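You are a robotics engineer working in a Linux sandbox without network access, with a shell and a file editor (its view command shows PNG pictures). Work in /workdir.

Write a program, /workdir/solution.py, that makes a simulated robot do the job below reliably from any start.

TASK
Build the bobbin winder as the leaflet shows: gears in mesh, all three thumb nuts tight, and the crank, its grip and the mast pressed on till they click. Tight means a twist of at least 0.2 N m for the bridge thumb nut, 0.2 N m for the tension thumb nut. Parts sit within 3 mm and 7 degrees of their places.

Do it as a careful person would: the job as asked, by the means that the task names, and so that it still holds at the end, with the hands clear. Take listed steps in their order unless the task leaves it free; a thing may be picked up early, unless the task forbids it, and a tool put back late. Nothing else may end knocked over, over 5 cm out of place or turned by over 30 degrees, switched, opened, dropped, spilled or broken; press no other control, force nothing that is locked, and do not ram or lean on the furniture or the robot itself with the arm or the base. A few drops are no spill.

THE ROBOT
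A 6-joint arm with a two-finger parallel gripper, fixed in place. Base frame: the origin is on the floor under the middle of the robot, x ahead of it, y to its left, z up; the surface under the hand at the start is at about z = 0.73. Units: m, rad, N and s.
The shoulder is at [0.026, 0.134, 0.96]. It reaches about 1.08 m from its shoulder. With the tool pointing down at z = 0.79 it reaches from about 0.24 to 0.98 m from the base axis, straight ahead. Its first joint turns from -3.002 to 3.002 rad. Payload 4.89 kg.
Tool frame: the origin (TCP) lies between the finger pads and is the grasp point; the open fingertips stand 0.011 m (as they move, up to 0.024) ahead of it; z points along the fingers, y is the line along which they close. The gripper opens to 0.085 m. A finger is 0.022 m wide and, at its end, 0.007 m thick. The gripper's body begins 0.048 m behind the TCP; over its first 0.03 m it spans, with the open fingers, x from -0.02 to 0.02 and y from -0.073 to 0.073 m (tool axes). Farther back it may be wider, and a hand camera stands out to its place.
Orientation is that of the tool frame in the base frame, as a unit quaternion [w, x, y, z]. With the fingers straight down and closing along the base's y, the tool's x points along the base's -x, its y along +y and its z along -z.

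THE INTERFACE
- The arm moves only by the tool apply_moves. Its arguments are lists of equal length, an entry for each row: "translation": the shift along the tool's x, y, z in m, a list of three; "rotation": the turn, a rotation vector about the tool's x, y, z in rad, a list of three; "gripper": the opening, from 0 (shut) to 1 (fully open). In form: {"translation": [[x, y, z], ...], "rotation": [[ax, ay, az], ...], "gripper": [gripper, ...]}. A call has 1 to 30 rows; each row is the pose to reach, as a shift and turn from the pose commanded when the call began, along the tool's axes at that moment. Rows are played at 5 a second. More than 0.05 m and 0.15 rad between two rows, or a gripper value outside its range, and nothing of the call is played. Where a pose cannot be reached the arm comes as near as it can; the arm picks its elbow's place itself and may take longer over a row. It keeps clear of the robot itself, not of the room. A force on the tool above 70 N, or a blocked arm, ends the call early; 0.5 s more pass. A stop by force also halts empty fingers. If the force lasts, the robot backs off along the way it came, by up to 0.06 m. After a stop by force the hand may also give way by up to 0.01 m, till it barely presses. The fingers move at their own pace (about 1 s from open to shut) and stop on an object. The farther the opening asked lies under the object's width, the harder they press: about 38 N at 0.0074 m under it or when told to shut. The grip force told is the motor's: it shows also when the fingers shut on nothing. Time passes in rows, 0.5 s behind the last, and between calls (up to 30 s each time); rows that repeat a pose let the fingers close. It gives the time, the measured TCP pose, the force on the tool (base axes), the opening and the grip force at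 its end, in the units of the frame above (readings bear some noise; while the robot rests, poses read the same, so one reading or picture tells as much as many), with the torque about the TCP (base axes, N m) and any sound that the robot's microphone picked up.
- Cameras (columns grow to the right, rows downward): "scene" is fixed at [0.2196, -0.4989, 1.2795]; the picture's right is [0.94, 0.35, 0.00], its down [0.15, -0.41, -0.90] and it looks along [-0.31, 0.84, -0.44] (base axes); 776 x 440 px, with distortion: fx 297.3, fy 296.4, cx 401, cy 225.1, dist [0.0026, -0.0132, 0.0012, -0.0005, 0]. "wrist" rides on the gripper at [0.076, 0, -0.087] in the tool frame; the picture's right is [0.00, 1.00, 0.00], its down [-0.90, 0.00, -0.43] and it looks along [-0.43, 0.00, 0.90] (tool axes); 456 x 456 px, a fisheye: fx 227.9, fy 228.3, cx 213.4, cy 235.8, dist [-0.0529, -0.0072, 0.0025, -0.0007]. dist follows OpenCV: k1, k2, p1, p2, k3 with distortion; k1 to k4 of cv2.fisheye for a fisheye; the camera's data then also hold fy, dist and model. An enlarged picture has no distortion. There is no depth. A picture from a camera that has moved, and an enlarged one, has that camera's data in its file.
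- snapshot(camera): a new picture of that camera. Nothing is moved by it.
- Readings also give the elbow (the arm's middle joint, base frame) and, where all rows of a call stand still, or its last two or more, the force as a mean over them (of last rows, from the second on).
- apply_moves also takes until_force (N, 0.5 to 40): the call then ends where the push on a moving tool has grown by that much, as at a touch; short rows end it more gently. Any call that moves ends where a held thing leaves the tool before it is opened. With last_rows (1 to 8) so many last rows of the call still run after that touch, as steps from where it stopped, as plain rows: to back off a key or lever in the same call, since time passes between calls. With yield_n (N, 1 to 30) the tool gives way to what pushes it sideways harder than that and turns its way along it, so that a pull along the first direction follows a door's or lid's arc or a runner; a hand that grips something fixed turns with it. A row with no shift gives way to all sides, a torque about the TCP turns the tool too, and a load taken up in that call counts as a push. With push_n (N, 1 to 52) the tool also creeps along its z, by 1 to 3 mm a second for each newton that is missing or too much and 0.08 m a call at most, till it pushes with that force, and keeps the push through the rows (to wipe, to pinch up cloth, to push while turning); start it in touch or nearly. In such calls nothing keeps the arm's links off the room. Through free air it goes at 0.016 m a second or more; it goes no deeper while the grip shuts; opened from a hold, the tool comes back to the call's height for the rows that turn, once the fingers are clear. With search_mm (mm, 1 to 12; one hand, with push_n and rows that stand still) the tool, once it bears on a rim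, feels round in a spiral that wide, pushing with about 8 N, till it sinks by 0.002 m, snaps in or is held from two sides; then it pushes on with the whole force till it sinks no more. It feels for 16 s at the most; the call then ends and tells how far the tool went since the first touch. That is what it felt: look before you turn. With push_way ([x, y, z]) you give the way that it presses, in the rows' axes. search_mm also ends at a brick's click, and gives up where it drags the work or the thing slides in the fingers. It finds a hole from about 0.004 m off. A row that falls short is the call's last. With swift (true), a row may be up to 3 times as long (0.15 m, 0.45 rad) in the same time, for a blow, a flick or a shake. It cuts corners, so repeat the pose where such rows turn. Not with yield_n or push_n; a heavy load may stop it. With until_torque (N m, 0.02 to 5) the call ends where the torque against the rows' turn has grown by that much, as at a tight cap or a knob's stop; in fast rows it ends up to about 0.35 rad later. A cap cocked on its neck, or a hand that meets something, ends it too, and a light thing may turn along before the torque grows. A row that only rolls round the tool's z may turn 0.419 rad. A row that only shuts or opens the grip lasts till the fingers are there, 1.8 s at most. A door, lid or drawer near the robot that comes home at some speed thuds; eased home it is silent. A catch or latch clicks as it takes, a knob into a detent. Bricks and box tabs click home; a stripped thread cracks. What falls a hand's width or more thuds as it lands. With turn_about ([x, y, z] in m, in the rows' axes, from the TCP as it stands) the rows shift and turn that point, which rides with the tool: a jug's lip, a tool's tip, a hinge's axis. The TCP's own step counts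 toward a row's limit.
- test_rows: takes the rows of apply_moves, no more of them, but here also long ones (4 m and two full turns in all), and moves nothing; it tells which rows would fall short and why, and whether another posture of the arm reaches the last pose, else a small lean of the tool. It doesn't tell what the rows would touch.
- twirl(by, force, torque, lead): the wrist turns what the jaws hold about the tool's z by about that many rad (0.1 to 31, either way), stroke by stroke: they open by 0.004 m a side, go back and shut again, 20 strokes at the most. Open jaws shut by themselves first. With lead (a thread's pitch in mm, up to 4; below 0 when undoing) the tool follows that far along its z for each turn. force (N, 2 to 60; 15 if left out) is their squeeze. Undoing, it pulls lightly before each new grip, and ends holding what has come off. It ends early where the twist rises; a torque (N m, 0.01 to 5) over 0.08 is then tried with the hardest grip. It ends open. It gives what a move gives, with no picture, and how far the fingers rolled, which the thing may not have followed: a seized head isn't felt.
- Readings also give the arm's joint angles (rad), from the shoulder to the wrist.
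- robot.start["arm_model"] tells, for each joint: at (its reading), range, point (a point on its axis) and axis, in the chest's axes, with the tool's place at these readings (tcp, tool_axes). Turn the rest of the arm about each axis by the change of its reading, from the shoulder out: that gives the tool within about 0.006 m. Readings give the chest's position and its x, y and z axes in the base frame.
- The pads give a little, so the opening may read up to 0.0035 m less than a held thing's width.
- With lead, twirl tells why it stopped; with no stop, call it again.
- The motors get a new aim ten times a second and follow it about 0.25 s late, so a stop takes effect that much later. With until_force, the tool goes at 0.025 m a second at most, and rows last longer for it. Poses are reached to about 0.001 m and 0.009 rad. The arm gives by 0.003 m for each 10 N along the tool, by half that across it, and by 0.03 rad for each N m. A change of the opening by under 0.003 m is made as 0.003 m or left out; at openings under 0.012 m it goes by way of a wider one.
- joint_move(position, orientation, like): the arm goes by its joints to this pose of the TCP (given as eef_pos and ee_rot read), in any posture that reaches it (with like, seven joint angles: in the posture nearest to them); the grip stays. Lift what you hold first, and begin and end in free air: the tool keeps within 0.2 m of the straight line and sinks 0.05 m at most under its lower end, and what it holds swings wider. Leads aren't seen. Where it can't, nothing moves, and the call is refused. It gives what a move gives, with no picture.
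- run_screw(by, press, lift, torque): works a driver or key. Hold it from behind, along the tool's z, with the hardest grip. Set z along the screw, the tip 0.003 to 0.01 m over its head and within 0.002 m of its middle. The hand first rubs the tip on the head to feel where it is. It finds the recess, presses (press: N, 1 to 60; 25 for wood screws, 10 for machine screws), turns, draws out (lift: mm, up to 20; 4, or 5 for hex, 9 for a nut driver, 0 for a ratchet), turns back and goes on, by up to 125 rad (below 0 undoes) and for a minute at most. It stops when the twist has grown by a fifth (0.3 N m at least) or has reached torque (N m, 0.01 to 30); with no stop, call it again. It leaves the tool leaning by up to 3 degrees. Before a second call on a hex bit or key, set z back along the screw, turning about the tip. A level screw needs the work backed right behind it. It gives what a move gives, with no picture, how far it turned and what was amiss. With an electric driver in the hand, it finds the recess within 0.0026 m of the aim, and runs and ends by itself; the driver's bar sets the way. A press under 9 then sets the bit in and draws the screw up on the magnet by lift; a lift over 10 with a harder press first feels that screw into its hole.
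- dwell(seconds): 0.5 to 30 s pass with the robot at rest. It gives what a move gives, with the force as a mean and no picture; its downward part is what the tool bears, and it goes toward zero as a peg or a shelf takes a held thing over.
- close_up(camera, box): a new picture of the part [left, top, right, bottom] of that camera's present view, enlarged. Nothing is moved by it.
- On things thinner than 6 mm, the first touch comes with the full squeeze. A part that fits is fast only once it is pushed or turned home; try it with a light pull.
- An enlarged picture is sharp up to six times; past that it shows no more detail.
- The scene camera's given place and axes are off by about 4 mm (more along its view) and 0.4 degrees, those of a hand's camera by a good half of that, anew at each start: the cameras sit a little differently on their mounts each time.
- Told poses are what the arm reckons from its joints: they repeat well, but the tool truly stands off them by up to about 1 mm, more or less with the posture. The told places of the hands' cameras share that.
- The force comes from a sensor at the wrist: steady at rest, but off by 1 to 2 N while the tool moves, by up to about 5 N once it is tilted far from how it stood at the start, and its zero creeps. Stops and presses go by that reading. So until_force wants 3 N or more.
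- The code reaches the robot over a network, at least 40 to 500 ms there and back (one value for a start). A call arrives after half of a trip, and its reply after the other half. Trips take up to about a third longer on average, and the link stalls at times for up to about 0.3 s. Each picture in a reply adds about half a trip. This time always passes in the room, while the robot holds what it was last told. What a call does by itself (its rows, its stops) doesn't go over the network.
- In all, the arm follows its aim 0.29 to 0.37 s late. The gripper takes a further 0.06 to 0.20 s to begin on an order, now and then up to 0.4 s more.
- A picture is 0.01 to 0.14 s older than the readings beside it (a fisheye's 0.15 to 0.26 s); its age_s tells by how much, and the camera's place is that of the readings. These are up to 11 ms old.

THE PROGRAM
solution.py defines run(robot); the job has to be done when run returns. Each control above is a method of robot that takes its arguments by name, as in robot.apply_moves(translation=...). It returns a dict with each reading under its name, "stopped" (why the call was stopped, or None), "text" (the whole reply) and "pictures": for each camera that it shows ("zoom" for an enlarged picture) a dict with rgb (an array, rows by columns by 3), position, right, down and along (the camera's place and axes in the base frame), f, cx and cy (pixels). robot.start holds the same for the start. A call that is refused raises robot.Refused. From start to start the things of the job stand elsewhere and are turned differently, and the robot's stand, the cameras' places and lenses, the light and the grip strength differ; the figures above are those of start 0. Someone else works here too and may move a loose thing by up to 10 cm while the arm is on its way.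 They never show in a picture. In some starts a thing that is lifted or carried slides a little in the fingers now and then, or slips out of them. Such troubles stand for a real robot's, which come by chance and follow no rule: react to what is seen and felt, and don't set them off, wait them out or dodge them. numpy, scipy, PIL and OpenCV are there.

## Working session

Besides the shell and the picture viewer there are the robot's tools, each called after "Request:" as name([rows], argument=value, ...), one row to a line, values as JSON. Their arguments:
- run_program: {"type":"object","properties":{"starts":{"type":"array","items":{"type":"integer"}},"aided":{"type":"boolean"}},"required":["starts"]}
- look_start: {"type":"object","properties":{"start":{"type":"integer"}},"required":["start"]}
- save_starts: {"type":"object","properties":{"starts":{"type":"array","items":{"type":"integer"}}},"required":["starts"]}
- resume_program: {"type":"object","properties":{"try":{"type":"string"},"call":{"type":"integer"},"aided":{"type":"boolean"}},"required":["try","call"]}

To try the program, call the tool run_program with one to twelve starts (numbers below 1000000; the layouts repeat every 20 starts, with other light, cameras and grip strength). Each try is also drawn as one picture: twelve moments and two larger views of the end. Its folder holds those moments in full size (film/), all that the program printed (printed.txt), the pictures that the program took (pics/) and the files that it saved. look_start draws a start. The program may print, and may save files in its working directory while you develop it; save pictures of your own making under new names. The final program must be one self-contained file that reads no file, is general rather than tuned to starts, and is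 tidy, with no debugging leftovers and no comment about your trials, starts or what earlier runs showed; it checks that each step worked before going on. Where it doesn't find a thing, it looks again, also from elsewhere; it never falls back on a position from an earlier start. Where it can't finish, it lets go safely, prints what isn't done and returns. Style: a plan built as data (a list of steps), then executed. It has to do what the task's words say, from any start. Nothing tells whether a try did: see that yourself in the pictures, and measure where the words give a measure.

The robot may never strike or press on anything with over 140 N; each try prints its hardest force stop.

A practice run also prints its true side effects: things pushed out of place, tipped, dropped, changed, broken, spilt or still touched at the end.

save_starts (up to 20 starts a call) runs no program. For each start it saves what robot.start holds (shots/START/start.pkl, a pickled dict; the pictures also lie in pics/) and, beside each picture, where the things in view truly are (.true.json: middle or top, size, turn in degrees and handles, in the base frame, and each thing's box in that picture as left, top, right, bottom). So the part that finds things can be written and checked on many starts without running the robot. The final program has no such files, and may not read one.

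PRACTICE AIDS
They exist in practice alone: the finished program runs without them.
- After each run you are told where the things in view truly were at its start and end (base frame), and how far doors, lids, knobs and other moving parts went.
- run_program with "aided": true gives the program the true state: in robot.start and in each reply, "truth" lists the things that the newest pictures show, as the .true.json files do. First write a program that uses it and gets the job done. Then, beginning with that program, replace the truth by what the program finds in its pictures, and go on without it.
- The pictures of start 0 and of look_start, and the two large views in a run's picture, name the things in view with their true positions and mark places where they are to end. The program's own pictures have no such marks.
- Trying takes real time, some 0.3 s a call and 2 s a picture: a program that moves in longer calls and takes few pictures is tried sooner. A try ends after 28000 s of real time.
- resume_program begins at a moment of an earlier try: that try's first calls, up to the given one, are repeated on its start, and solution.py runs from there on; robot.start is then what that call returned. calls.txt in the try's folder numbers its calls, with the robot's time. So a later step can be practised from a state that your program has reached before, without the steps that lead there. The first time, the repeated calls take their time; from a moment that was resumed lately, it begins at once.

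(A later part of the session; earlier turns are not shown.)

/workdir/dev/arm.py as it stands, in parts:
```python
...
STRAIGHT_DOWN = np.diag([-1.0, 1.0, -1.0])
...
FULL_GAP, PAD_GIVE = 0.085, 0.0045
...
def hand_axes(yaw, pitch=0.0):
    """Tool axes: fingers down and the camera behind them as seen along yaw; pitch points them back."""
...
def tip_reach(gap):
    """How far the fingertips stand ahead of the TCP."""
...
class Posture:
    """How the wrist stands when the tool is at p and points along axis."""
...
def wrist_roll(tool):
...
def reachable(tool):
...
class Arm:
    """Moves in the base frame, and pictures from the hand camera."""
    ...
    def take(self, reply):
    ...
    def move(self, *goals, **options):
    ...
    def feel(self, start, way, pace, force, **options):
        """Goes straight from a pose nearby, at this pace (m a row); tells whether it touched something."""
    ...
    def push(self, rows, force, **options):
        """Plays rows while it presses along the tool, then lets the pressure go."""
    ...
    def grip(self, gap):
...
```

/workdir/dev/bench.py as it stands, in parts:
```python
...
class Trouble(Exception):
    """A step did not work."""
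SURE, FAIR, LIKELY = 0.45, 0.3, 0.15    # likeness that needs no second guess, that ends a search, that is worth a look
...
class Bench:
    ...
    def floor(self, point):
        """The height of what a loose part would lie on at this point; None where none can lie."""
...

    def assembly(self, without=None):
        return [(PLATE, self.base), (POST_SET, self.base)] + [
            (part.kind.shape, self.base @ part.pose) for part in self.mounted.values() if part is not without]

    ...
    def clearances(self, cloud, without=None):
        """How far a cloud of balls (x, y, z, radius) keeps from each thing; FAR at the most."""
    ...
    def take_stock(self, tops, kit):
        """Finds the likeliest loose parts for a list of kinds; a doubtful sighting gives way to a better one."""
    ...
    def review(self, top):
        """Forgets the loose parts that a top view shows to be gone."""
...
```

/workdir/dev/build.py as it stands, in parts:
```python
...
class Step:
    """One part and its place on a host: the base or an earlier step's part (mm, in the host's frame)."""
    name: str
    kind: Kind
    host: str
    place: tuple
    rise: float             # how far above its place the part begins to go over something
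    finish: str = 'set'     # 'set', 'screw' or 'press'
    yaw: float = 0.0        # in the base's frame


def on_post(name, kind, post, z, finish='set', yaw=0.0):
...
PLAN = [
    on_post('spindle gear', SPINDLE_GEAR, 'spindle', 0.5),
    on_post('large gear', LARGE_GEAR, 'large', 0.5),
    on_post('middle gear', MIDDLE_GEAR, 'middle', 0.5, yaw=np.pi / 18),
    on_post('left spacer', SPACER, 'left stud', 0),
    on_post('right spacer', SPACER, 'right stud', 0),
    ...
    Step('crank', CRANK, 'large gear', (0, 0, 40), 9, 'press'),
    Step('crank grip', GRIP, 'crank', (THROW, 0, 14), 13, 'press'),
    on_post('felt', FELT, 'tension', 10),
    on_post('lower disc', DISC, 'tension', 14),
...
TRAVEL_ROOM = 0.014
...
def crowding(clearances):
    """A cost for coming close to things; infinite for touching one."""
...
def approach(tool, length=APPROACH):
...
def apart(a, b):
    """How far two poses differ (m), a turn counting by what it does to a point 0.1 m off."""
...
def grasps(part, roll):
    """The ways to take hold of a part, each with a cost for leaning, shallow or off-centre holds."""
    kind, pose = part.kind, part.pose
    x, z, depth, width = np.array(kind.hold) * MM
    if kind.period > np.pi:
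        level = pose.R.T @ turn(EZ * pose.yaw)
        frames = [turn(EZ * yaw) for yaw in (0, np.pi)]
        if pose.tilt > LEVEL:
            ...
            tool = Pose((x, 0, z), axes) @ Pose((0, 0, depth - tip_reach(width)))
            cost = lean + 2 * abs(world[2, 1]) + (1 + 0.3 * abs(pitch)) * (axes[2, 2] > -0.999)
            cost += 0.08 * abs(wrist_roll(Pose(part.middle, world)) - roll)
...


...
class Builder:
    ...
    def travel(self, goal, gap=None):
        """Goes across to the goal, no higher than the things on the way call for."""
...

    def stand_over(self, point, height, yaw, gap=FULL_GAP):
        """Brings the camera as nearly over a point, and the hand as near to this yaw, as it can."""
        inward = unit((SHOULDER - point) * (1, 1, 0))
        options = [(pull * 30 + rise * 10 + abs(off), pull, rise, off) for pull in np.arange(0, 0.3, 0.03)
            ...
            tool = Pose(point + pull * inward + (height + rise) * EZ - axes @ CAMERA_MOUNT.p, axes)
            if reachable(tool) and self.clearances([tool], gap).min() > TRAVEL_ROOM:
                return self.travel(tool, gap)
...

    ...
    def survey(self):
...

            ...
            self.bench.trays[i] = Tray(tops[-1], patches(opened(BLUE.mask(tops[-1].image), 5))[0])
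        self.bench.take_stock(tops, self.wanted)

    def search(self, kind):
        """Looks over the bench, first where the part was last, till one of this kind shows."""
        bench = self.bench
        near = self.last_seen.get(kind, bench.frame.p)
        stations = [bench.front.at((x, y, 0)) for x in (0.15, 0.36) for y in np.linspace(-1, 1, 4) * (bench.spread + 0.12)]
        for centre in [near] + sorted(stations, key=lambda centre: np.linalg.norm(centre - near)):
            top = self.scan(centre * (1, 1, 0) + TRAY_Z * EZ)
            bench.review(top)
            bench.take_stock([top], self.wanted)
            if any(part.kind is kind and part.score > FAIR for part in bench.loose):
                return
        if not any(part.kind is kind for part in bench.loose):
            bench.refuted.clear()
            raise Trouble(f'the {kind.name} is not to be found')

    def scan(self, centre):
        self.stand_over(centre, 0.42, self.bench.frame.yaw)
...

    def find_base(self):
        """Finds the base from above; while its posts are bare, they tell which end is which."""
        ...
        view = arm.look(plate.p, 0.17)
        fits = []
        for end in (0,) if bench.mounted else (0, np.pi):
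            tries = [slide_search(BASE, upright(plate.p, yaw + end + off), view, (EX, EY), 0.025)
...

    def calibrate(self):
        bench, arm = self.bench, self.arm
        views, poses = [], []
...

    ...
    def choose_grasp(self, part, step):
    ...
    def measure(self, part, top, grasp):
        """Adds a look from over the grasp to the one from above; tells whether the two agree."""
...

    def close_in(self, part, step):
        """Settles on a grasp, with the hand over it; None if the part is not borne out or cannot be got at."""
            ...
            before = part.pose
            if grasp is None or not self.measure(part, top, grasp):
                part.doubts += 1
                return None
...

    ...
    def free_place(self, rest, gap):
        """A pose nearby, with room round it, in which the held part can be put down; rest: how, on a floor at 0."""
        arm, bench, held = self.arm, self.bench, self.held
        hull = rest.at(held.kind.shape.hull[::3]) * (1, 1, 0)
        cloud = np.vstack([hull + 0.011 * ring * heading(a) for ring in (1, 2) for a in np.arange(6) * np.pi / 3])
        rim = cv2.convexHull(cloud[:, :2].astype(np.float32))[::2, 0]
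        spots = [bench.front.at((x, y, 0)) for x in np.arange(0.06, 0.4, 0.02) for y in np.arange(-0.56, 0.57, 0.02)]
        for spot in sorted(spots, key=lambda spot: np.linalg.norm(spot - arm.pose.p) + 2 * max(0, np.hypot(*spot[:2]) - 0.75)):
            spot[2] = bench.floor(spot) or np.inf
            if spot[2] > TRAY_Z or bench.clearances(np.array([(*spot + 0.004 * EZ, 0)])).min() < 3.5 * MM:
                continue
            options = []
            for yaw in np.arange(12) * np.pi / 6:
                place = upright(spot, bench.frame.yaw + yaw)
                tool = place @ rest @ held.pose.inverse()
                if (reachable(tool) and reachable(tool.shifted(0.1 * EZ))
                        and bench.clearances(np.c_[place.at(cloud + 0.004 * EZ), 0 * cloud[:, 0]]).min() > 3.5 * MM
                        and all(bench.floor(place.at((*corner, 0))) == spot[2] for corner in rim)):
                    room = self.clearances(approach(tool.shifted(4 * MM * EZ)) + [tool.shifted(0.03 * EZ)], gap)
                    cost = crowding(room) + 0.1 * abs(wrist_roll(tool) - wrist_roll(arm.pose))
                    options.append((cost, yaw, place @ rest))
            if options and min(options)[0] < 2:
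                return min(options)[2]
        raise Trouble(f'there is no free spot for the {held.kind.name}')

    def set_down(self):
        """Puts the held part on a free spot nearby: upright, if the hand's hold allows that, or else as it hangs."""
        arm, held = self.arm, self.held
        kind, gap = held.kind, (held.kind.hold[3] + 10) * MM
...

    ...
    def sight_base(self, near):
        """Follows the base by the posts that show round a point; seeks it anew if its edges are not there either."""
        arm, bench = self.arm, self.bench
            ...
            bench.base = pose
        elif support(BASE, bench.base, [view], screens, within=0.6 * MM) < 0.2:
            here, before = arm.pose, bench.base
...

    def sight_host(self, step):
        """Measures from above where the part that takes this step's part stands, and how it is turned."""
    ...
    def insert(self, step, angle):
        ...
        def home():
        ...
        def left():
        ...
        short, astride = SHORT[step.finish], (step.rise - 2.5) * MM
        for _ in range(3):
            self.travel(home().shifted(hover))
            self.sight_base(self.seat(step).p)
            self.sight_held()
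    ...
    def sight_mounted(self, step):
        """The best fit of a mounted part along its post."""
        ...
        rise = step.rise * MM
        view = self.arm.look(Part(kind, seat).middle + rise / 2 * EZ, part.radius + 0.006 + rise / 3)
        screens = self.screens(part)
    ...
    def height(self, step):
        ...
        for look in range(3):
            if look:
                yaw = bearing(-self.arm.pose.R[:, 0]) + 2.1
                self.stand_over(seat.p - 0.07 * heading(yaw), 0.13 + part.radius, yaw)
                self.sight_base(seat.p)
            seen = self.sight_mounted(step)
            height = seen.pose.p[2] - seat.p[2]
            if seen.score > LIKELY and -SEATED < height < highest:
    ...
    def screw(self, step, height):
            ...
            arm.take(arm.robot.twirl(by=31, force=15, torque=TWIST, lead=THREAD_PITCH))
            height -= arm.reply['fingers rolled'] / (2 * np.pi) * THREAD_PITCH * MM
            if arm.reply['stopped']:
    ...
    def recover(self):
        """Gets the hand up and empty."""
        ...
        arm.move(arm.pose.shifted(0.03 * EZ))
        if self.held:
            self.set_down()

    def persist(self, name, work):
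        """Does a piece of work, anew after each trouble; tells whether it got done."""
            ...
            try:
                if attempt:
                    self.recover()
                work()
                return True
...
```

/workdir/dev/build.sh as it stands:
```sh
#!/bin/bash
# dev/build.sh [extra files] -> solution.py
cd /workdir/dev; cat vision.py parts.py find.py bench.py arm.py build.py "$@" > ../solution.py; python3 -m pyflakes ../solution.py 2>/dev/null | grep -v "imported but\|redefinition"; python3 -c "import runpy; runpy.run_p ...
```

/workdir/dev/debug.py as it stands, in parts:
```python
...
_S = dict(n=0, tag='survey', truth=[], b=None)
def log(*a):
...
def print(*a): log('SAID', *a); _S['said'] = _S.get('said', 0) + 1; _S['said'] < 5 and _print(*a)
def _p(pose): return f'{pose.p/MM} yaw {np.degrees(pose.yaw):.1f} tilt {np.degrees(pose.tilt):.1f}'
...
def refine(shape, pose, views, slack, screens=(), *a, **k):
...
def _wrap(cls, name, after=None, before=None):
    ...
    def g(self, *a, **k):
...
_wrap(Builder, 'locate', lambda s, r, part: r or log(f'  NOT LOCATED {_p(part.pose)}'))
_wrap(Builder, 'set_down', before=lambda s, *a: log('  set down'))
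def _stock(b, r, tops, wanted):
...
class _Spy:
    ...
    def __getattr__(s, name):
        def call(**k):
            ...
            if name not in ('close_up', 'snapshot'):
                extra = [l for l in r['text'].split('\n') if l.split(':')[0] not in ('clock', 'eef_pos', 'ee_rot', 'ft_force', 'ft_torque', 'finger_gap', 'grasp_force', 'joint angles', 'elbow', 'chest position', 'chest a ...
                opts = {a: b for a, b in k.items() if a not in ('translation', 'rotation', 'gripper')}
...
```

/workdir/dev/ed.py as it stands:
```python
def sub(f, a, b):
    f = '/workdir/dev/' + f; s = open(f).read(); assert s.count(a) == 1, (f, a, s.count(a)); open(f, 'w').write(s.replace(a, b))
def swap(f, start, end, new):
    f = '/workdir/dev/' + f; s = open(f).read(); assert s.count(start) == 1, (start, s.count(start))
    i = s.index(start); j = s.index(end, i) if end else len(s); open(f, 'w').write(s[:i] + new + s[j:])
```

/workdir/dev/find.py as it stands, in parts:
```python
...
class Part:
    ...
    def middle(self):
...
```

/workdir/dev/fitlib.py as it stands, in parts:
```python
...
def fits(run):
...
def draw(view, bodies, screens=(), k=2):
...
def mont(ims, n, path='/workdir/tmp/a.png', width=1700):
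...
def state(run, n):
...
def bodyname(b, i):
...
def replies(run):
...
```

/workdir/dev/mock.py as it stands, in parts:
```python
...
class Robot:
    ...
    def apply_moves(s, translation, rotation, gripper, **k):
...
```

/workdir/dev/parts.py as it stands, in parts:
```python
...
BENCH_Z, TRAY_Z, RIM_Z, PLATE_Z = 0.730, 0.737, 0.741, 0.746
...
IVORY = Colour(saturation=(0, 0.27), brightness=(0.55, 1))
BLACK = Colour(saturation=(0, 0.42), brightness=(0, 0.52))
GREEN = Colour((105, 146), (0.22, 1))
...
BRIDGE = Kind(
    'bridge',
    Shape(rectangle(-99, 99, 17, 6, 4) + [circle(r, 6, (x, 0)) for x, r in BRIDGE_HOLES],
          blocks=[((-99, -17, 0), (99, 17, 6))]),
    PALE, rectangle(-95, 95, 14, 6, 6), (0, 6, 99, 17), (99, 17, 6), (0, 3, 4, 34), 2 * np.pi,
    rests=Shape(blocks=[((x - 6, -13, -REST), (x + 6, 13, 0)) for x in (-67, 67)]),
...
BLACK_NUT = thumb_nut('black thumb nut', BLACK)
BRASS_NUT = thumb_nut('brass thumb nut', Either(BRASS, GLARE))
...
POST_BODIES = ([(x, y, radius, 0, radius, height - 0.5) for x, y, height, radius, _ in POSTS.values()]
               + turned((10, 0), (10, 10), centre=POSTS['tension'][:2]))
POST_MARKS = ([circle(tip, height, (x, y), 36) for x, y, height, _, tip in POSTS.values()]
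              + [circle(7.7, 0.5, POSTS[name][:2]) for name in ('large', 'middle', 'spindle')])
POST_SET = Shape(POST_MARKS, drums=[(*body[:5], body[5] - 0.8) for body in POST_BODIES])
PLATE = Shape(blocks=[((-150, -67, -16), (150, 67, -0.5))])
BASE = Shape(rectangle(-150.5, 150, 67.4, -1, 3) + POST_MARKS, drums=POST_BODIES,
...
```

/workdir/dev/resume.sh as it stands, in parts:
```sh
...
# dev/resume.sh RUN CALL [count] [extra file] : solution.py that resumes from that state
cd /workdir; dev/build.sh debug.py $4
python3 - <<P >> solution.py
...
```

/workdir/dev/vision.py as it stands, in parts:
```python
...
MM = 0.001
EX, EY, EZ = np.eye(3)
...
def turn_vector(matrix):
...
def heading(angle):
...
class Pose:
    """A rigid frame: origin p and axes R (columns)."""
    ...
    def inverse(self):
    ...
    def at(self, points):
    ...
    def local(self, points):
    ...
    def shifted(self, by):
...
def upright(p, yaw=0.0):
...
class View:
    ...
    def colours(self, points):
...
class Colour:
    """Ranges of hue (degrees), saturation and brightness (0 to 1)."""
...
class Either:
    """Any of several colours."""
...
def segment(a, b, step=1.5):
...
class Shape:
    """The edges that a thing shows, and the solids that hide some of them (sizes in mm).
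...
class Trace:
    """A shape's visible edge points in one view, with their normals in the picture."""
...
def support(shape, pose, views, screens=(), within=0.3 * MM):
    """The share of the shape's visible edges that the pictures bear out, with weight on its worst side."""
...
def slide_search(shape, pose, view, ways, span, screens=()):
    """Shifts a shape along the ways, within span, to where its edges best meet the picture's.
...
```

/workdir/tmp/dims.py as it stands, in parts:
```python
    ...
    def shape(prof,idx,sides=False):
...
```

View /workdir/tmp/a.png

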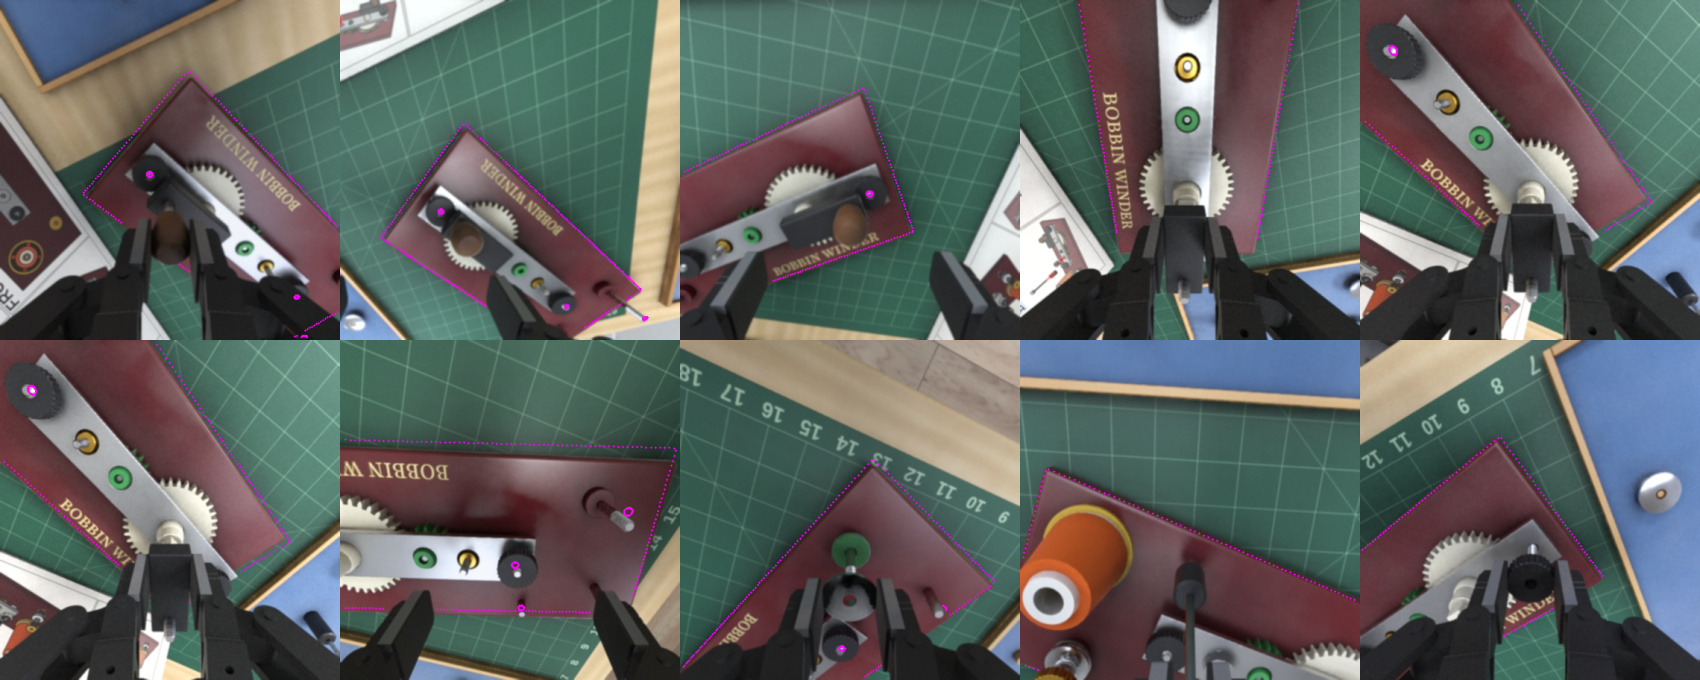

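```bash
cd /workdir; cat > tmp/c.py <<'E'
exec(open('/workdir/dev/fitlib.py').read())
rows = {k: [] for k in ('x+', 'x-', 'y+', 'y-')}
for s in (35, 36, 39, 43, 48):
    for d in fits(f'024_start{s}'):
        if d['who'] == 'sight_base' and support(POST_SET, d['out'], d['views'], d['screens']) > 0.45:
            v = d['views'][0]; pose = d['out']; eye = pose.local(v.pose.p)
            for k, a, b, n in (('x+', (148, -60, 0), (148, 60, 0), EX), ('x-', (-148, -60, 0), (-148, 60, 0), -EX), ('y+', (-140, 66, 0), (140, 66, 0), EY), ('y-', (-140, -66, 0), (140, -66, 0), -EY)):
                sh = Shape([segment(a, b, 4)]); t = Trace(v, sh, pose, d['screens'])
                if len(t.local) < 10: continue
                # where red ends, going outwards
                offs = np.arange(-8, 14, 0.25) * MM
                pts = pose.at(t.local[:, None] + offs[None, :, None] * n); c = v.colours(pts)
                red = (c[..., 0] - c[..., 1]) / (c.sum(-1) + 20); prof = np.median(red, 0)
                if prof[-8:].mean() > -0.03 or prof[:8].mean() < 0.05: continue
                e = offs[np.argmax(prof < (prof[:8].mean() + prof[-8:].mean()) / 2)] / MM + np.dot(a, n)
                rows[k].append((e, (e * MM - eye @ n) / eye[2]))
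for k, r in rows.items():
    r = np.array(r); m = r[:, 1] > 0.1
    print(k, len(r), 'inside-eye fit', np.polyfit(r[m, 1], r[m, 0], 1) if m.sum() > 2 else '', 'resid', np.std(r[m, 0] - np.polyval(np.polyfit(r[m, 1], r[m, 0], 1), r[m, 1])) if m.sum() > 2 else '', 'outside', r[~m][:6].round(1).tolist())
E
python3 tmp/c.py
```

```text
x+ 14 inside-eye fit [ -1.66 148.16] resid 0.4581003168830157 outside [[149.5, -0.1]]
x- 37 inside-eye fit [ -1.74 151.95] resid 0.30693263300000395 outside [[153.2, -0.1], [152.2, 0.0], [152.0, 0.0], [153.2, -0.1], [153.0, -0.1], [153.0, -0.1]]
y+ 86 inside-eye fit [-2.05 68.27] resid 0.23136056351670226 outside [[69.8, -0.2], [69.2, -0.1], [69.0, -0.1], [69.8, -0.2], [68.8, -0.0]]
y- 82 inside-eye fit [-2.2 68.4] resid 0.3383342572378237 outside [[68.2, 0.1], [70.5, -0.2], [68.8, -0.0], [68.8, -0.2], [68.0, 0.0], [69.8, -0.2]]
```

```bash
cd /workdir; cat > tmp/e.py <<'E'
exec(open('/workdir/dev/ed.py').read())
swap('parts.py', "PLATE = Shape(", None, '''PLATE = Shape(blocks=[((-152, -68.5, -16), (148.5, 68.5, -0.5))])
BASE = Shape(POST_MARKS, drums=POST_BODIES, blocks=[((-152.2, -68.5, -16), (148.4, 68.5, 0))], rounding=3)
''')
sub('parts.py', "BLACK = Colour(saturation=(0, 0.42), brightness=(0, 0.52))", "BLACK = Either(Colour(saturation=(0, 0.2), brightness=(0, 0.52)), Colour((190, 280), (0, 0.42), (0, 0.52)))")
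E
python3 tmp/e.py; cat > tmp/c.py <<'E'
exec(open('/workdir/dev/fitlib.py').read())
out = []; off = []
for s in (35, 36, 37, 38, 39, 43, 48):
    for d in fits(f'024_start{s}'):
        if d['who'] == 'sight_base' and support(POST_SET, d['out'], d['views'], d['screens']) <= 0.35:
            out.append((round(support(BASE, d['start'], d['views'], d['screens'], within=0.6 * MM), 2), s, d['tag']))
            off.append(round(support(BASE, d['start'].shifted(d['start'].R @ (0.006, 0.006, 0)), d['views'], d['screens'], within=0.6 * MM), 2))
print(sorted(out)[:12], len(out)); print(sorted(off)[-8:])
E
python3 tmp/c.py
```

```text
[(0.05, 37, 'crank'), (0.05, 37, 'crank'), (0.08, 48, 'right thumb nut'), (0.09, 35, 'crank grip'), (0.09, 38, 'left thumb nut'), (0.12, 36, 'crank grip'), (0.12, 39, 'lower disc'), (0.12, 48, 'crank grip'), (0.16, 36, 'crank grip'), (0.16, 39, 'thread mast'), (0.21, 48, 'crank grip'), (0.24, 37, 'crank')] 34
[0.07, 0.07, 0.07, 0.08, 0.08, 0.09, 0.15, 0.26]
```

```bash
cd /workdir; cat > tmp/c.py <<'E'
exec(open('/workdir/dev/fitlib.py').read())
ims = []
for s in (35, 36, 37, 38, 39, 43, 48):
    for d in fits(f'024_start{s}'):
        if d['who'] == 'sight_base' and support(POST_SET, d['out'], d['views'], d['screens']) <= 0.35:
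            v = d['views'][0]; sup = support(BASE, d['start'], d['views'], d['screens'], within=0.6 * MM)
            p = slide_search(BASE, d['start'], v, (EX, EY), 0.003, d['screens'])[1]
            p = refine(BASE, p, [v], np.array([1, 1, 0, 0, 0, 3]) * MM, d['screens'])
            q = refine(POST_SET, p, [v], np.array([1, 1, 0, 0, 0, 1]) * MM, d['screens'])
            print(s, d['tag'], round(sup, 2), (d['start'].inverse() @ p).p[:2] / MM, round(support(BASE, p, [v], d['screens'], within=0.6 * MM), 2), 'posts', len(Trace(v, POST_SET, p, d['screens']).local), round(support(POST_SET, q, [v], d['screens']), 2))
            if sup < 0.13: ims.append(draw(v, [(BASE, d['start'])], d['screens'], 1))
mont(ims[:8], 4)
E
python3 tmp/c.py
```

```text
35 right spacer 0.31 [ 0.19 -0.86] 0.34 posts 0 0.0
35 right thumb nut 0.43 [0.05 0.77] 0.41 posts 0 0.0
35 crank 0.52 [ 2.57 -0.43] 0.38 posts 12 0.09
35 crank grip 0.09 [-1.68  2.26] 0.27 posts 75 0.16
36 right spacer 0.48 [-0.55  0.33] 0.34 posts 12 0.07
36 right thumb nut 0.3 [-0.91 -0.32] 0.54 posts 0 0.0
36 crank 0.35 [1.18 0.57] 0.31 posts 0 0.0
36 crank grip 0.16 [-2.58  1.31] 0.55 posts 95 0.26
36 crank grip 0.12 [-0.54 -2.39] 0.35 posts 48 0.32
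37 right spacer 0.46 [-0.65  0.11] 0.44 posts 0 0.0
37 right thumb nut 0.32 [-1.12 -0.09] 0.75 posts 0 0.0
37 crank 0.24 [ 2.87 -0.39] 0.47 posts 0 0.0
37 crank 0.05 [-1.96 -2.97] 0.48 posts 36 0.43
37 crank 0.05 [-1.98 -2.9 ] 0.47 posts 36 0.46
37 crank 0.48 [2.11 0.69] 0.43 posts 0 0.0
37 crank grip 0.53 [ 0.17 -0.25] 0.51 posts 0 0.0
38 right spacer 0.65 [-0.02 -0.22] 0.74 posts 0 0.0
38 left thumb nut 0.09 [-0.05  4.79] 0.23 posts 108 0.85
38 right thumb nut 0.4 [-0.57 -0.06] 0.49 posts 0 0.0
38 crank 0.43 [-1.09 -0.56] 0.71 posts 0 0.0
39 right spacer 0.32 [-0.26 -1.13] 0.52 posts 10 0.0
39 right thumb nut 0.68 [-0.47 -0.11] 0.71 posts 0 0.0
39 crank 0.59 [ 1.36 -0.23] 0.57 posts 0 0.0
39 lower disc 0.12 [4.57 1.17] 0.27 posts 36 0.35
39 thread mast 0.16 [ 2.21 -4.53] 0.51 posts 0 0.0
43 right spacer 0.45 [-0.11  0.67] 0.37 posts 9 0.0
43 right thumb nut 0.33 [-3.84 -0.15] 0.61 posts 0 0.0
43 crank 0.33 [1.33 0.65] 0.29 posts 5 0.0
43 crank grip 0.32 [-1.13  0.86] 0.31 posts 0 0.0
48 left spacer 0.44 [0.14 0.06] 0.43 posts 36 0.31
48 right spacer 0.34 [-0.26  0.53] 0.43 posts 0 0.0
48 right thumb nut 0.08 [-1.24 -1.02] 0.43 posts 36 0.08
48 crank grip 0.21 [-1.71 -0.79] 0.31 posts 72 0.3
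48 crank grip 0.12 [-1.22 -1.15] 0.48 posts 0 0.0
```

```bash
cd /workdir; cat > tmp/c.py <<'E'
exec(open('/workdir/dev/fitlib.py').read())
R = replies('024_start38')
for n in (155, 157, 158, 159):
    r = R[n][2]; print(n, R[n][0], np.array(r['eef_pos']) / MM, r['joint angles'][-1] if 'joint angles' in r else '', r['finger_gap'], r['text'].split('chest axes')[1][55:])
for s in (35, 36, 37, 39, 43, 48):
    R = replies(f'024_start{s}')
    print(s, [(round(r['fingers rolled'], 1), round(r['finger_gap'] / MM), round(np.linalg.norm(np.array(r['eef_pos'][:2]) - R[n-1][2]['eef_pos'][:2]) / MM, 1)) for n, (name, k, r) in R.items() if name == 'twirl'])
E
python3 tmp/c.py
```

```text
155 twirl [349.8 412.2 801.6] 2.613 0.0388 ingers rolled: 18.326
strokes: 7
157 twirl [349.6 412.1 797.5] 2.616 0.0388 ingers rolled: 15.708
strokes: 6
158 apply_moves [350.6 412.3 796.3] 2.62 0.0357 
159 twirl [344.2 411.9 799.1] 0.103 0.0851 ingers rolled: 3.543
strokes: 4
stopped: the twist at the wrist rose to the torque asked for
35 [(17.3, 38, np.float64(0.8)), (15.7, 38, np.float64(0.6)), (4.8, 38, np.float64(0.4)), (17.5, 38, np.float64(1.3)), (15.7, 38, np.float64(0.8)), (4.8, 38, np.float64(0.8))]
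36 [(19.0, 38, np.float64(0.6)), (15.7, 39, np.float64(0.7)), (2.2, 38, np.float64(1.1)), (18.0, 38, np.float64(0.6)), (15.7, 38, np.float64(1.3)), (3.9, 38, np.float64(0.4)), (18.2, 39, np.float64(1.1)), (15.7, 39, np.float64(1.3)), (3.9, 39, np.float64(1.8))]
37 [(17.1, 38, np.float64(0.2)), (15.7, 38, np.float64(0.0)), (4.9, 38, np.float64(0.6)), (17.5, 39, np.float64(0.9)), (15.7, 38, np.float64(0.8)), (4.4, 38, np.float64(1.3))]
39 [(18.0, 39, np.float64(1.5)), (15.7, 38, np.float64(1.3)), (4.4, 39, np.float64(0.4)), (17.6, 39, np.float64(0.2)), (15.7, 39, np.float64(0.9)), (4.4, 39, np.float64(1.1)), (18.0, 38, np.float64(0.6)), (15.7, 38, np.float64(1.0)), (4.0, 38, np.float64(0.1))]
43 [(20.2, 38, np.float64(0.4)), (15.7, 38, np.float64(0.2)), (1.7, 38, np.float64(0.9)), (17.8, 39, np.float64(0.9)), (15.7, 39, np.float64(0.4)), (4.1, 39, np.float64(0.3)), (16.4, 39, np.float64(1.0)), (15.7, 39, np.float64(0.9)), (5.3, 38, np.float64(1.2))]
48 [(18.7, 38, np.float64(0.4)), (15.7, 38, np.float64(0.2)), (3.5, 85, np.float64(0.0)), (18.2, 38, np.float64(0.5)), (15.7, 38, np.float64(0.5)), (4.0, 38, np.float64(0.4)), (19.2, 38, np.float64(0.5)), (15.7, 38, np.float64(0.4)), (2.2, 38, np.float64(0.3))]
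```

```bash
cd /workdir; cat > tmp/e.py <<'E'
exec(open('/workdir/dev/ed.py').read())
B = 'build.py'
sub(B, "    yaw: float = 0.0        # in the base's frame\n", "    yaw: float = 0.0        # in the base's frame\n    play: float = 0.0       # how far its place may move when the host turns\n")
sub(B, "13, 'press'),\n    on_post('felt'", "13, 'press', play=4),\n    on_post('felt'")
sub(B, "(1 + 0.3 * abs(pitch)) * (axes[2, 2] > -0.999)", "(2 + 0.3 * abs(pitch)) * (axes[2, 2] > -0.999)")
sub(B, '''    def stand_over(self, point, height, yaw, gap=FULL_GAP):
        """Brings the camera as nearly over a point, and the hand as near to this yaw, as it can."""
''', '''    def stand_over(self, point, height, yaw):
        """Brings the camera as nearly over a point, and the hand as near to this yaw, as it can."""
        gap = self.arm.gap_order if self.held else FULL_GAP
''')
sub(B, "self.clearances([tool], gap).min() > TRAVEL_ROOM:", "self.clearances([tool], gap, held=self.held).min() > TRAVEL_ROOM:")
swap(B, "        self.bench.take_stock(tops, self.wanted)", "    def scan(self, centre):", '''        self.bench.take_stock(tops, self.wanted)
        self.search(self.bench.frame.p, lambda: len(self.bench.loose) == len(self.wanted))

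    def search(self, near, enough):
        """Looks over the bench, from this point outwards, till it has found enough."""
        bench = self.bench
        stations = [bench.front.at((x, y, 0)) for x in (0.15, 0.36) for y in np.linspace(-1, 1, 4) * (bench.spread + 0.12)]
        for centre in [near] + sorted(stations, key=lambda centre: np.linalg.norm(centre - near)):
            if enough():
                return
            top = self.scan(centre * (1, 1, 0) + TRAY_Z * EZ)
            bench.review(top)
            bench.take_stock([top], self.wanted)

''')
sub(B, '''    def calibrate(self):
        bench, arm''', '''    def check_base(self):
        """Finds the base anew; tells whether it has moved."""
        before = self.bench.base
        self.find_base()
        if apart(before, self.bench.base) < 0.002:
            self.bench.base = before
        return self.bench.base is not before

    def calibrate(self):
        bench, arm''')
swap(B, "        elif support(BASE, bench.base, [view]", "    def sight_host(self, step):", '''        elif len(Trace(view, POST_SET, bench.base, screens).local) > 100:
            here = arm.pose
            if self.check_base():
                raise Trouble('the base has moved')
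            self.travel(here)

''')
sub(B, "seeks it anew if its edges are not there either.", "seeks it anew if several are not where they were.")
sub(B, '''        fits = []
        for middle, span, odds in''', '''        if step.play:
            seat = slide_search(kind.shape, seat, view, (EX, EY), step.play * MM, screens)[1]
        fits = []
        for middle, span, odds in''')
sub(B, "part.radius + 0.006 + rise / 3)", "part.radius + 0.008 + rise / 3)")
sub(B, '''            if look:
                yaw = bearing''', '''            if look == 2:
                self.check_base()
            if look:
                yaw = bearing''')
sub(B, '''            seen = self.sight_mounted(step)
''', '''            seen = self.sight_mounted(step)
''')
sub(B, '''        if self.held:
            self.set_down()

    def persist''', '''        if self.held:
            self.set_down()

    def persist''')
# a place to set down: nothing over it either, and room for a square grasp afterwards
swap(B, "        hull = rest.at(held.kind.shape.hull[::3])", "    def set_down(self):", '''        hull = rest.at(held.kind.shape.hull[::3]) * (1, 1, 0)
        plan = np.vstack([hull + 0.011 * ring * heading(a) for ring in (1, 2) for a in np.arange(6) * np.pi / 3])
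        rim = cv2.convexHull(plan[:, :2].astype(np.float32))[::2, 0]
        cloud = np.vstack([plan + z * EZ for z in (0.004, 0.012)])
        square = Pose((0, 0, rest.at(held.kind.shape.hull)[:, 2].max() + tip_reach(gap)), STRAIGHT_DOWN)
        spots = [bench.front.at((x, y, 0)) for x in np.arange(0.06, 0.4, 0.02) for y in np.arange(-0.56, 0.57, 0.02)]
        for spot in sorted(spots, key=lambda spot: np.linalg.norm(spot - arm.pose.p) + 2 * max(0, np.hypot(*spot[:2]) - 0.75)):
            spot[2] = bench.floor(spot) or np.inf
            if spot[2] > TRAY_Z or bench.clearances(np.array([(*spot + 0.004 * EZ, 0)])).min() < 3.5 * MM:
                continue
            options = []
            for yaw in np.arange(12) * np.pi / 6:
                place = upright(spot, bench.frame.yaw + yaw)
                tool = place @ rest @ held.pose.inverse()
                if (reachable(tool) and reachable(tool.shifted(0.1 * EZ)) and reachable((place @ square).shifted(0.1 * EZ))
                        and bench.clearances(np.c_[place.at(cloud), 0 * cloud[:, 0]]).min() > 3.5 * MM
                        and all(bench.floor(place.at((*corner, 0))) == spot[2] for corner in rim)):
                    room = self.clearances(approach(tool.shifted(4 * MM * EZ)) + [tool.shifted(0.03 * EZ)], gap)
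                    cost = crowding(room) + crowding(self.clearances([(place @ square).shifted(0.006 * EZ)], gap))
                    options.append((cost + 0.1 * abs(wrist_roll(tool) - wrist_roll(arm.pose)), yaw, place @ rest))
            if options and min(options)[0] < 2:
                return min(options)[2]
        raise Trouble(f'there is no free spot for the {held.kind.name}')

''')
sub(B, '''            if not any(part.kind is kind for part in bench.loose):
                self.search(kind)
            part = min((part for part in bench.loose if part.kind is kind), key=lambda part: part.pose.tilt - part.score)
''', '''            if not bench.stock(kind):
                self.search(self.last_seen.get(kind, bench.frame.p), partial(bench.stock, kind, FAIR))
            if not bench.stock(kind):
                bench.refuted.clear()
                raise Trouble(f'the {kind.name} is not to be found')
            part = min(bench.stock(kind), key=lambda part: part.pose.tilt - part.score)
''')
sub('bench.py', "    def assembly(self, without=None):", '''    def stock(self, kind, least=0.0):
        return [part for part in self.loose if part.kind is kind and part.score >= least]

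    def assembly(self, without=None):''')
sub(B, '''            if grasp is None or not self.measure(part, top, grasp):
''', '''            if grasp is None and part.score > FAIR:
                self.drag(part)
            if grasp is None or not self.measure(part, top, grasp):
''')
sub(B, "    def close_in(self, part, step):", '''    def drag(self, part):
        """Slides a part that the fingers cannot get at into the open, with their shut tips on top of it."""
        arm = self.arm
        hull = part.pose.at(part.kind.shape.hull)
        top = np.r_[part.middle[:2], hull[:, 2].max()]
        above = np.c_[hull[hull[:, 2] > hull[:, 2].min() + 3 * MM], np.zeros((hull[:, 2] > hull[:, 2].min() + 3 * MM).sum())]
        options = []
        for way in (0.025 * heading(a) for a in np.arange(12) * np.pi / 6):
            rooms = [self.bench.clearances(above + (*way * share, 0), part) for share in (0, 0.3, 0.6, 1)]
            if self.bench.floor(top + 2 * way) and (np.min(rooms, 0) > np.minimum(rooms[0], 4 * MM) - MM).all():
                for roll in np.arange(-2.5, 2.6, 0.5):
                    tool = Posture(top + tip_reach(0) * EZ, -EZ).tool(roll)
                    if reachable(tool) and reachable(tool.shifted(way)):
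                        cost = crowding(self.clearances([tool, tool.shifted(way)], 0, part))
                        options.append((cost + np.exp(-rooms[-1] / 0.012).sum(), roll, tool, way))
        cost, _, tool, way = min(options, key=lambda option: option[0], default=(np.inf,) * 4)
        if cost < np.inf:
            self.travel(tool.shifted(0.01 * EZ), 0)
            arm.grip(0)
            if arm.feel(tool.shifted(0.01 * EZ), (hull[:, 2].min() + 2 * MM - top[2] - 0.01) * EZ, 0.002, 4):
                arm.push([arm.pose.shifted(way * share) for share in np.clip(np.linspace(-0.3, 1, 20), 0, 1)], 12)
                part.pose = part.pose.shifted((arm.pose.p - tool.p) * (1, 1, 0))
            arm.move(arm.pose.shifted(0.03 * EZ))

    def close_in(self, part, step):''')
sub(B, '''                if attempt:
                    self.recover()
''', '''                if attempt:
                    self.recover()
''')
sub('debug.py', "_wrap(Builder, 'set_down',", "_wrap(Builder, 'drag', lambda s, r, part: log(f'  DRAGGED {_p(part.pose)}'))\n_wrap(Builder, 'set_down',")
E
python3 tmp/e.py; dev/build.sh debug.py; grep -n "def height" -A28 dev/build.py
```

```text
610:    def height(self, step):
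611-        """Looks how far above its place a part sits on its post; one that is not well on it counts as loose again."""
612-        bench, part = self.bench, self.bench.mounted[step.name]
613-        seat = bench.base @ part.pose
614-        highest = SEATED if step.finish == 'set' else SHORT[step.finish] + 1.5 * MM
615-        for look in range(3):
616-            if look == 2:
617-                self.check_base()
618-            if look:
619-                yaw = bearing(-self.arm.pose.R[:, 0]) + 2.1
620-                self.stand_over(seat.p - 0.07 * heading(yaw), 0.13 + part.radius, yaw)
621-                self.sight_base(seat.p)
622-            seen = self.sight_mounted(step)
623-            height = seen.pose.p[2] - seat.p[2]
624-            if seen.score > LIKELY and -SEATED < height < highest:
625-                part.pose = upright(part.pose.p, seen.pose.yaw - bench.base.yaw)
626-                return height
627-        del bench.mounted[step.name]
628-        self.wanted.append(step.kind)
629-        self.last_seen[step.kind] = seat.p
630-        bench.loose += [seen] if seen.score > LIKELY else []
631-        raise Trouble(f'the {step.name} is not down in its place')
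632-
633-    def screw(self, step, height):
634-        """Runs a thumb nut down its stud till the twist rises."""
635-        arm, kind = self.arm, step.kind
636-        _, z, depth, width = np.array(kind.hold) * MM
637-        grasp = self.seat(step).p + (z - depth + tip_reach(width) + 1.5 * MM) * EZ
638-        for _ in range(6):
```

```bash
cd /workdir; cat > tmp/e.py <<'E'
exec(open('/workdir/dev/ed.py').read())
B = 'build.py'
sub(B, '''            here = arm.pose
            if self.check_base():
                raise Trouble('the base has moved')
            self.travel(here)
''', '''            here = bench.base.inverse() @ arm.pose
            self.check_base()
            self.travel(bench.base @ here)
''')
sub(B, '''        """Finds the base anew; tells whether it has moved."""''', '''        """Finds the base anew, in case it has moved."""''')
sub(B, "        return self.bench.base is not before\n", "")
sub(B, '''        for _ in range(3):
            self.travel(home().shifted(hover))
''', '''        for attempt in range(3):
            if attempt == 2:
                self.check_base()
            self.travel(home().shifted(hover))
''')
sub(B, '''        above = np.c_[hull[hull[:, 2] > hull[:, 2].min() + 3 * MM], np.zeros((hull[:, 2] > hull[:, 2].min() + 3 * MM).sum())]
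''', '''        flanks = np.c_[hull, 0 * hull[:, 0]][hull[:, 2] > hull[:, 2].min() + 3 * MM]
''')
sub(B, "self.bench.clearances(above + ", "self.bench.clearances(flanks + ")
sub(B, '''                        options.append((cost + np.exp(-rooms[-1] / 0.012).sum(), roll, tool, way))
        cost, _, tool, way = min(options, key=lambda option: option[0], default=(np.inf,) * 4)
''', '''                        options.append((cost + np.exp(-rooms[-1] / 0.012).sum(), tool, way))
        cost, tool, way = min(options, key=lambda option: option[0], default=(np.inf, None, None))
''')
E
python3 tmp/e.py; cat > dev/drops.py <<'E'


# ---- practice only: lets parts go on purpose, to exercise the recovery
_P_DROP = 0.4
_play = Arm.play
def _dropping_play(self, poses, gap=None, **options):
    if 'rng' not in _S: _S['rng'] = np.random.default_rng(int(self.robot.start['pictures']['scene']['rgb'].sum())); _S['tried'] = set()
    if self.holds and not options and len(poses) > 7 and _S['tag'] not in _S['tried'] and _S['tag'] != 'survey':
        _S['tried'].add(_S['tag'])
        if _S['rng'].random() < _P_DROP and ('_ONLY' not in globals() or _S['tag'] in _ONLY):
            k = int(_S['rng'].integers(2, min(len(poses) - 1, 12))); order, holds = self.gap_order, self.holds
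            origin = self.pose; steps = [origin.inverse() @ p for p in poses[:k + 2]]
            self.take(self.robot.apply_moves(translation=[s.p.tolist() for s in steps], rotation=[turn_vector(s.R).tolist() for s in steps],
                      gripper=[order / FULL_GAP] * (k - 1) + [(holds + 0.006) / FULL_GAP] * 3))
            log(f'  DROPPED at {self.pose.p / MM}')
            return _play(self, [self.pose] * 2, order)
    return _play(self, poses, gap, **options)
Arm.play = _dropping_play
def _execute(self, plan):
    self.wanted = [step.kind for step in plan]; left = []
    if self.persist('survey', self.survey):
        for step in plan:
            if step.host != 'base' and step.host in [s.name for s in left]: left.append(step); continue
            if not self.persist(step.name, partial(self.mount, step)):
                left.append(step); log('GAVE UP', step.name); self.persist('recover', self.recover)
                if step.kind in self.wanted:
                    self.wanted.remove(step.kind)
                    for part in self.bench.stock(step.kind)[self.wanted.count(step.kind):]: self.bench.loose.remove(part)
                if len(left) > 2: break
    return left
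Builder.execute = _execute
Builder.screw = lambda self, step, height: True
_height = Builder.height
Builder.height = lambda self, step: min(_height(self, step), 0.002) if step.finish == 'screw' else _height(self, step)
ATTEMPTS = 4
E
dev/build.sh debug.py; cat > tmp/c.py <<'E'
exec(open('/workdir/dev/fitlib.py').read())
import time
b = state('024_start52', 191)
print([(p.kind.name, p.pose.p / MM) for p in b.bench.loose if p.kind is BRIDGE])
part = Part(BRIDGE, upright((0.4416, 0.3305, 0.73), np.radians(53.2)), 0.8); b.bench.loose = [p for p in b.bench.loose if p.kind is not BRIDGE] + [part]
class A:
    def __getattr__(s, n): return lambda *a, **k: (print(n, [getattr(x, 'p', x) if not isinstance(x, list) else x[-1].p for x in a]), True)[1]
arm = A(); arm.pose = b.arm.pose; arm.gap = 0.085; b.arm = arm; b.travel = lambda t, g: (print('travel', t.p / MM), setattr(arm, 'pose', t))
t = time.time(); b.drag(part); print(time.time() - t)
part.pose = part.pose.shifted(0.025 * heading(np.radians(-30))); g = b.choose_grasp(part, PLAN[5]); print(g.cost, g.hold.p / MM)
b = state('024_start38', 332); part = b.bench.stock(BRASS_NUT)[0]; g = b.choose_grasp(part, PLAN[14]); print(g.cost, g.hold.p / MM, np.degrees(g.hold.tilt))
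b.bench.loose.remove(part); b.held = Part(BRASS_NUT, g.hold); b.arm.pose = part.pose @ g.hold.inverse(); print(part.pose.p / MM, b.free_place(Pose(), 0.036).p / MM)
b = state('024_start39', 188); part = max(b.bench.stock(BLACK_NUT), key=lambda p: p.pose.p[1]); g = b.choose_grasp(part, PLAN[6]); print(g.cost, g.hold.p / MM, np.degrees(g.hold.tilt))
b.bench.loose.remove(part); b.held = Part(BLACK_NUT, g.hold); b.arm.pose = part.pose @ g.hold.inverse(); t = time.time(); print(part.pose.p / MM, b.free_place(Pose(), 0.036).p / MM, time.time() - t)
E
python3 tmp/c.py; python3 dev/dry.py 024_start39 024_start48
```

```text
[]
travel [441.6  330.5  769.81]
grip [0]
feel [array([0.44, 0.33, 0.77]), array([-0.  , -0.  , -0.01]), 0.002, 4]
push [array([0.46, 0.34, 0.77]), 12]
move [array([0.44, 0.33, 0.8 ])]
0.21346116065979004
024_start39 left spacer:1.5/0.0/p0/1s  right spacer:7.6/0.0/p90/0s  left thumb nut:3.4/0.0/p24/1s  crank grip:4.1/0.0/p60/0s  thread cone:2.5/0.0/p12/0s
024_start48 right thumb nut:2.0/0.0/p0/1s  crank:0.5/0.0/p0/0s  crank grip:4.4/0.0/p60/0sTraceback (most recent call last):
  File "/workdir/tmp/c.py", line 10, in <module>
    part.pose = part.pose.shifted(0.025 * heading(np.radians(-30))); g = b.choose_grasp(part, PLAN[5]); print(g.cost, g.hold.p / MM)
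                                                                                                              ^^^^^^
AttributeError: 'NoneType' object has no attribute 'cost'
```

```bash
cd /workdir; sed -i 's/part.pose.shifted(0.025 \* heading(np.radians(-30)))/part.pose.shifted(0.025 * heading(np.radians(30)))/' tmp/c.py; python3 tmp/c.py
```

```text
[]
travel [441.6  330.5  769.81]
grip [0]
feel [array([0.44, 0.33, 0.77]), array([-0.  , -0.  , -0.01]), 0.002, 4]
push [array([0.46, 0.34, 0.77]), 12]
move [array([0.44, 0.33, 0.8 ])]
0.1891181468963623Traceback (most recent call last):
  File "/workdir/tmp/c.py", line 10, in <module>
    part.pose = part.pose.shifted(0.025 * heading(np.radians(30))); g = b.choose_grasp(part, PLAN[5]); print(g.cost, g.hold.p / MM)
                                                                                                             ^^^^^^
AttributeError: 'NoneType' object has no attribute 'cost'
```

```bash
cd /workdir; cat > tmp/d.py <<'E'
exec(open('/workdir/dev/fitlib.py').read())
b = state('024_start52', 191)
for sh in (0, 0.01, 0.025):
    part = Part(BRIDGE, upright((0.4416, 0.3305, 0.73), np.radians(53.2)).shifted(sh * heading(np.radians(30))), 0.8)
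    print('in base', b.bench.base.local(part.pose.p) / MM, 'in tray', b.bench.trays[0].pose.local(part.pose.p) / MM, b.bench.trays[0].half / MM)
    best = []
    for g in grasps(part, 0):
        if g.hold.tilt > 3.1:
            tool = part.pose @ g.hold.inverse(); c = b.clearances(approach(tool), g.gap, part); i = np.argsort(c)[:3]
            best.append((c.min() / MM, g.hold.p / MM, g.gap, [(bodyname(b, j), round(float(c[j] / MM), 1)) for j in i]))
    for x in sorted(best, key=lambda x: -x[0])[:2]: print('  ', x)
E
python3 tmp/d.py
```

```text
in base [  7.62 -90.57 -16.  ] in tray [ 16.07 165.73  -7.  ] [150.1  114.79]
   (np.float64(-6.478259710419278), array([ 5.  ,  0.  , 26.31]), np.float64(0.039), [('PLATE', -6.5), ('BENCH_TOP', 3.8), ('body3', 11.6)])
   (np.float64(-6.478259710419278), array([-5.  ,  0.  , 26.31]), np.float64(0.039), [('PLATE', -6.5), ('BENCH_TOP', 3.8), ('body3', 11.6)])
in base [ 16.76 -94.62 -16.  ] in tray [ 25.73 163.13  -7.  ] [150.1  114.79]
   (np.float64(-4.9295239312229215), array([ 5.  ,  0.  , 26.31]), np.float64(0.044000000000000004), [('PLATE', -4.9), ('BENCH_TOP', 4.4), ('body3', 6.9)])
   (np.float64(-4.9295239312229215), array([-5.  ,  0.  , 26.31]), np.float64(0.044000000000000004), [('PLATE', -4.9), ('BENCH_TOP', 4.4), ('body3', 6.9)])
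in base [  30.48 -100.69  -16.  ] in tray [ 40.21 159.23  -7.  ] [150.1  114.79]
   (np.float64(-1.3387937765665208), array([ 5.  ,  0.  , 24.81]), np.float64(0.039), [('PLATE', -1.3), ('BENCH_TOP', 2.3), ('body3', 5.0)])
   (np.float64(-1.3387937765665208), array([-5.  ,  0.  , 24.81]), np.float64(0.039), [('PLATE', -1.3), ('BENCH_TOP', 2.3), ('body3', 5.0)])
```

```bash
cd /workdir; cat > tmp/e.py <<'E'
exec(open('/workdir/dev/ed.py').read())
B = 'build.py'
swap(B, "    def drag(self, part):", "    def close_in(self, part, step):", '''    def way_out(self, part):
        """The slide that gives the fingers most room beside a part, without driving it into anything."""
        hull = part.pose.at(part.kind.shape.hull)
        flanks = np.c_[hull, 0 * hull[:, 0]][hull[:, 2] > hull[:, 2].min() + 3 * MM]
        gap = (part.kind.hold[3] + 10) * MM
        tools = [Pose(part.middle + tip_reach(gap) * EZ, hand_axes(part.pose.yaw + yaw))
                 for yaw in ([0] if part.kind.period > np.pi else np.arange(6) * np.pi / 6)]
        least = np.minimum(self.bench.clearances(flanks, part), 4 * MM) - MM
        best = np.inf, None
        for angle in np.arange(16) * np.pi / 8:
            for length in np.arange(0.008, 0.06, 0.008):
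                way = length * heading(angle)
                if (self.bench.clearances(flanks + (*way, 0), part) < least).any() or not self.bench.floor(part.middle + 2 * way):
                    break
                cost = min(np.exp(-self.clearances([tool.shifted(way)], gap, part) / (4 * MM)).sum() for tool in tools)
                best = min(best, (cost + 10 * length, way), key=lambda option: option[0])
        return best[1]

    def drag(self, part):
        """Slides a part that the fingers cannot get at into the open, with their shut tips on top of it."""
        arm, way = self.arm, self.way_out(part)
        heights = part.pose.at(part.kind.shape.hull)[:, 2]
        posture = Posture(np.r_[part.middle[:2], heights.max() + tip_reach(0) + 0.008], -EZ)
        tools = [posture.tool(roll) for roll in np.arange(-2.5, 2.6, 0.5)] if way is not None else []
        costs = [crowding(self.clearances([tool.shifted(s * way - 0.008 * EZ) for s in (0, 0.5, 1)], 0, part))
                 if reachable(tool) and reachable(tool.shifted(way)) else np.inf for tool in tools]
        if min(costs, default=np.inf) < np.inf:
            tool = tools[np.argmin(costs)]
            self.travel(tool, 0)
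            arm.grip(0)
            if arm.feel(tool, -(np.ptp(heights) + 0.006) * EZ, 0.002, 4):
                arm.push([arm.pose.shifted(way * share) for share in np.clip(np.linspace(-0.3, 1, 24), 0, 1)], 12)
                part.pose = part.pose.shifted((arm.pose.p - tool.p) * (1, 1, 0))
            arm.move(arm.pose.shifted(0.03 * EZ))

''')
E
python3 tmp/e.py; dev/build.sh debug.py; sed -i 's/part.pose.shifted(0.025 \* heading(np.radians(30)))/part.pose.shifted(b.way_out(part))/' tmp/c.py; python3 tmp/c.py
```

```text
[]
travel [441.6  330.5  767.81]
grip [0]
feel [array([0.44, 0.33, 0.77]), array([-0.  , -0.  , -0.01]), 0.002, 4]
push [array([0.46, 0.34, 0.77]), 12]
move [array([0.44, 0.33, 0.8 ])]
0.1967477798461914
5.075934433784145 [ 0.    0.   26.31]
2.883728238148209 [ 2.08  0.   29.25] 167.99999999999997
[280.28 629.51 737.  ] [264.14 615.75 737.  ]
3.507460431046891 [-4.07  0.   28.6 ] 156.00000000000003
[277.59 894.65 730.  ] [ 85.89 744.32 730.  ] 2.097447633743286
```

```bash
cd /workdir; dev/build.sh debug.py drops.py
```

```text
(no output)
```

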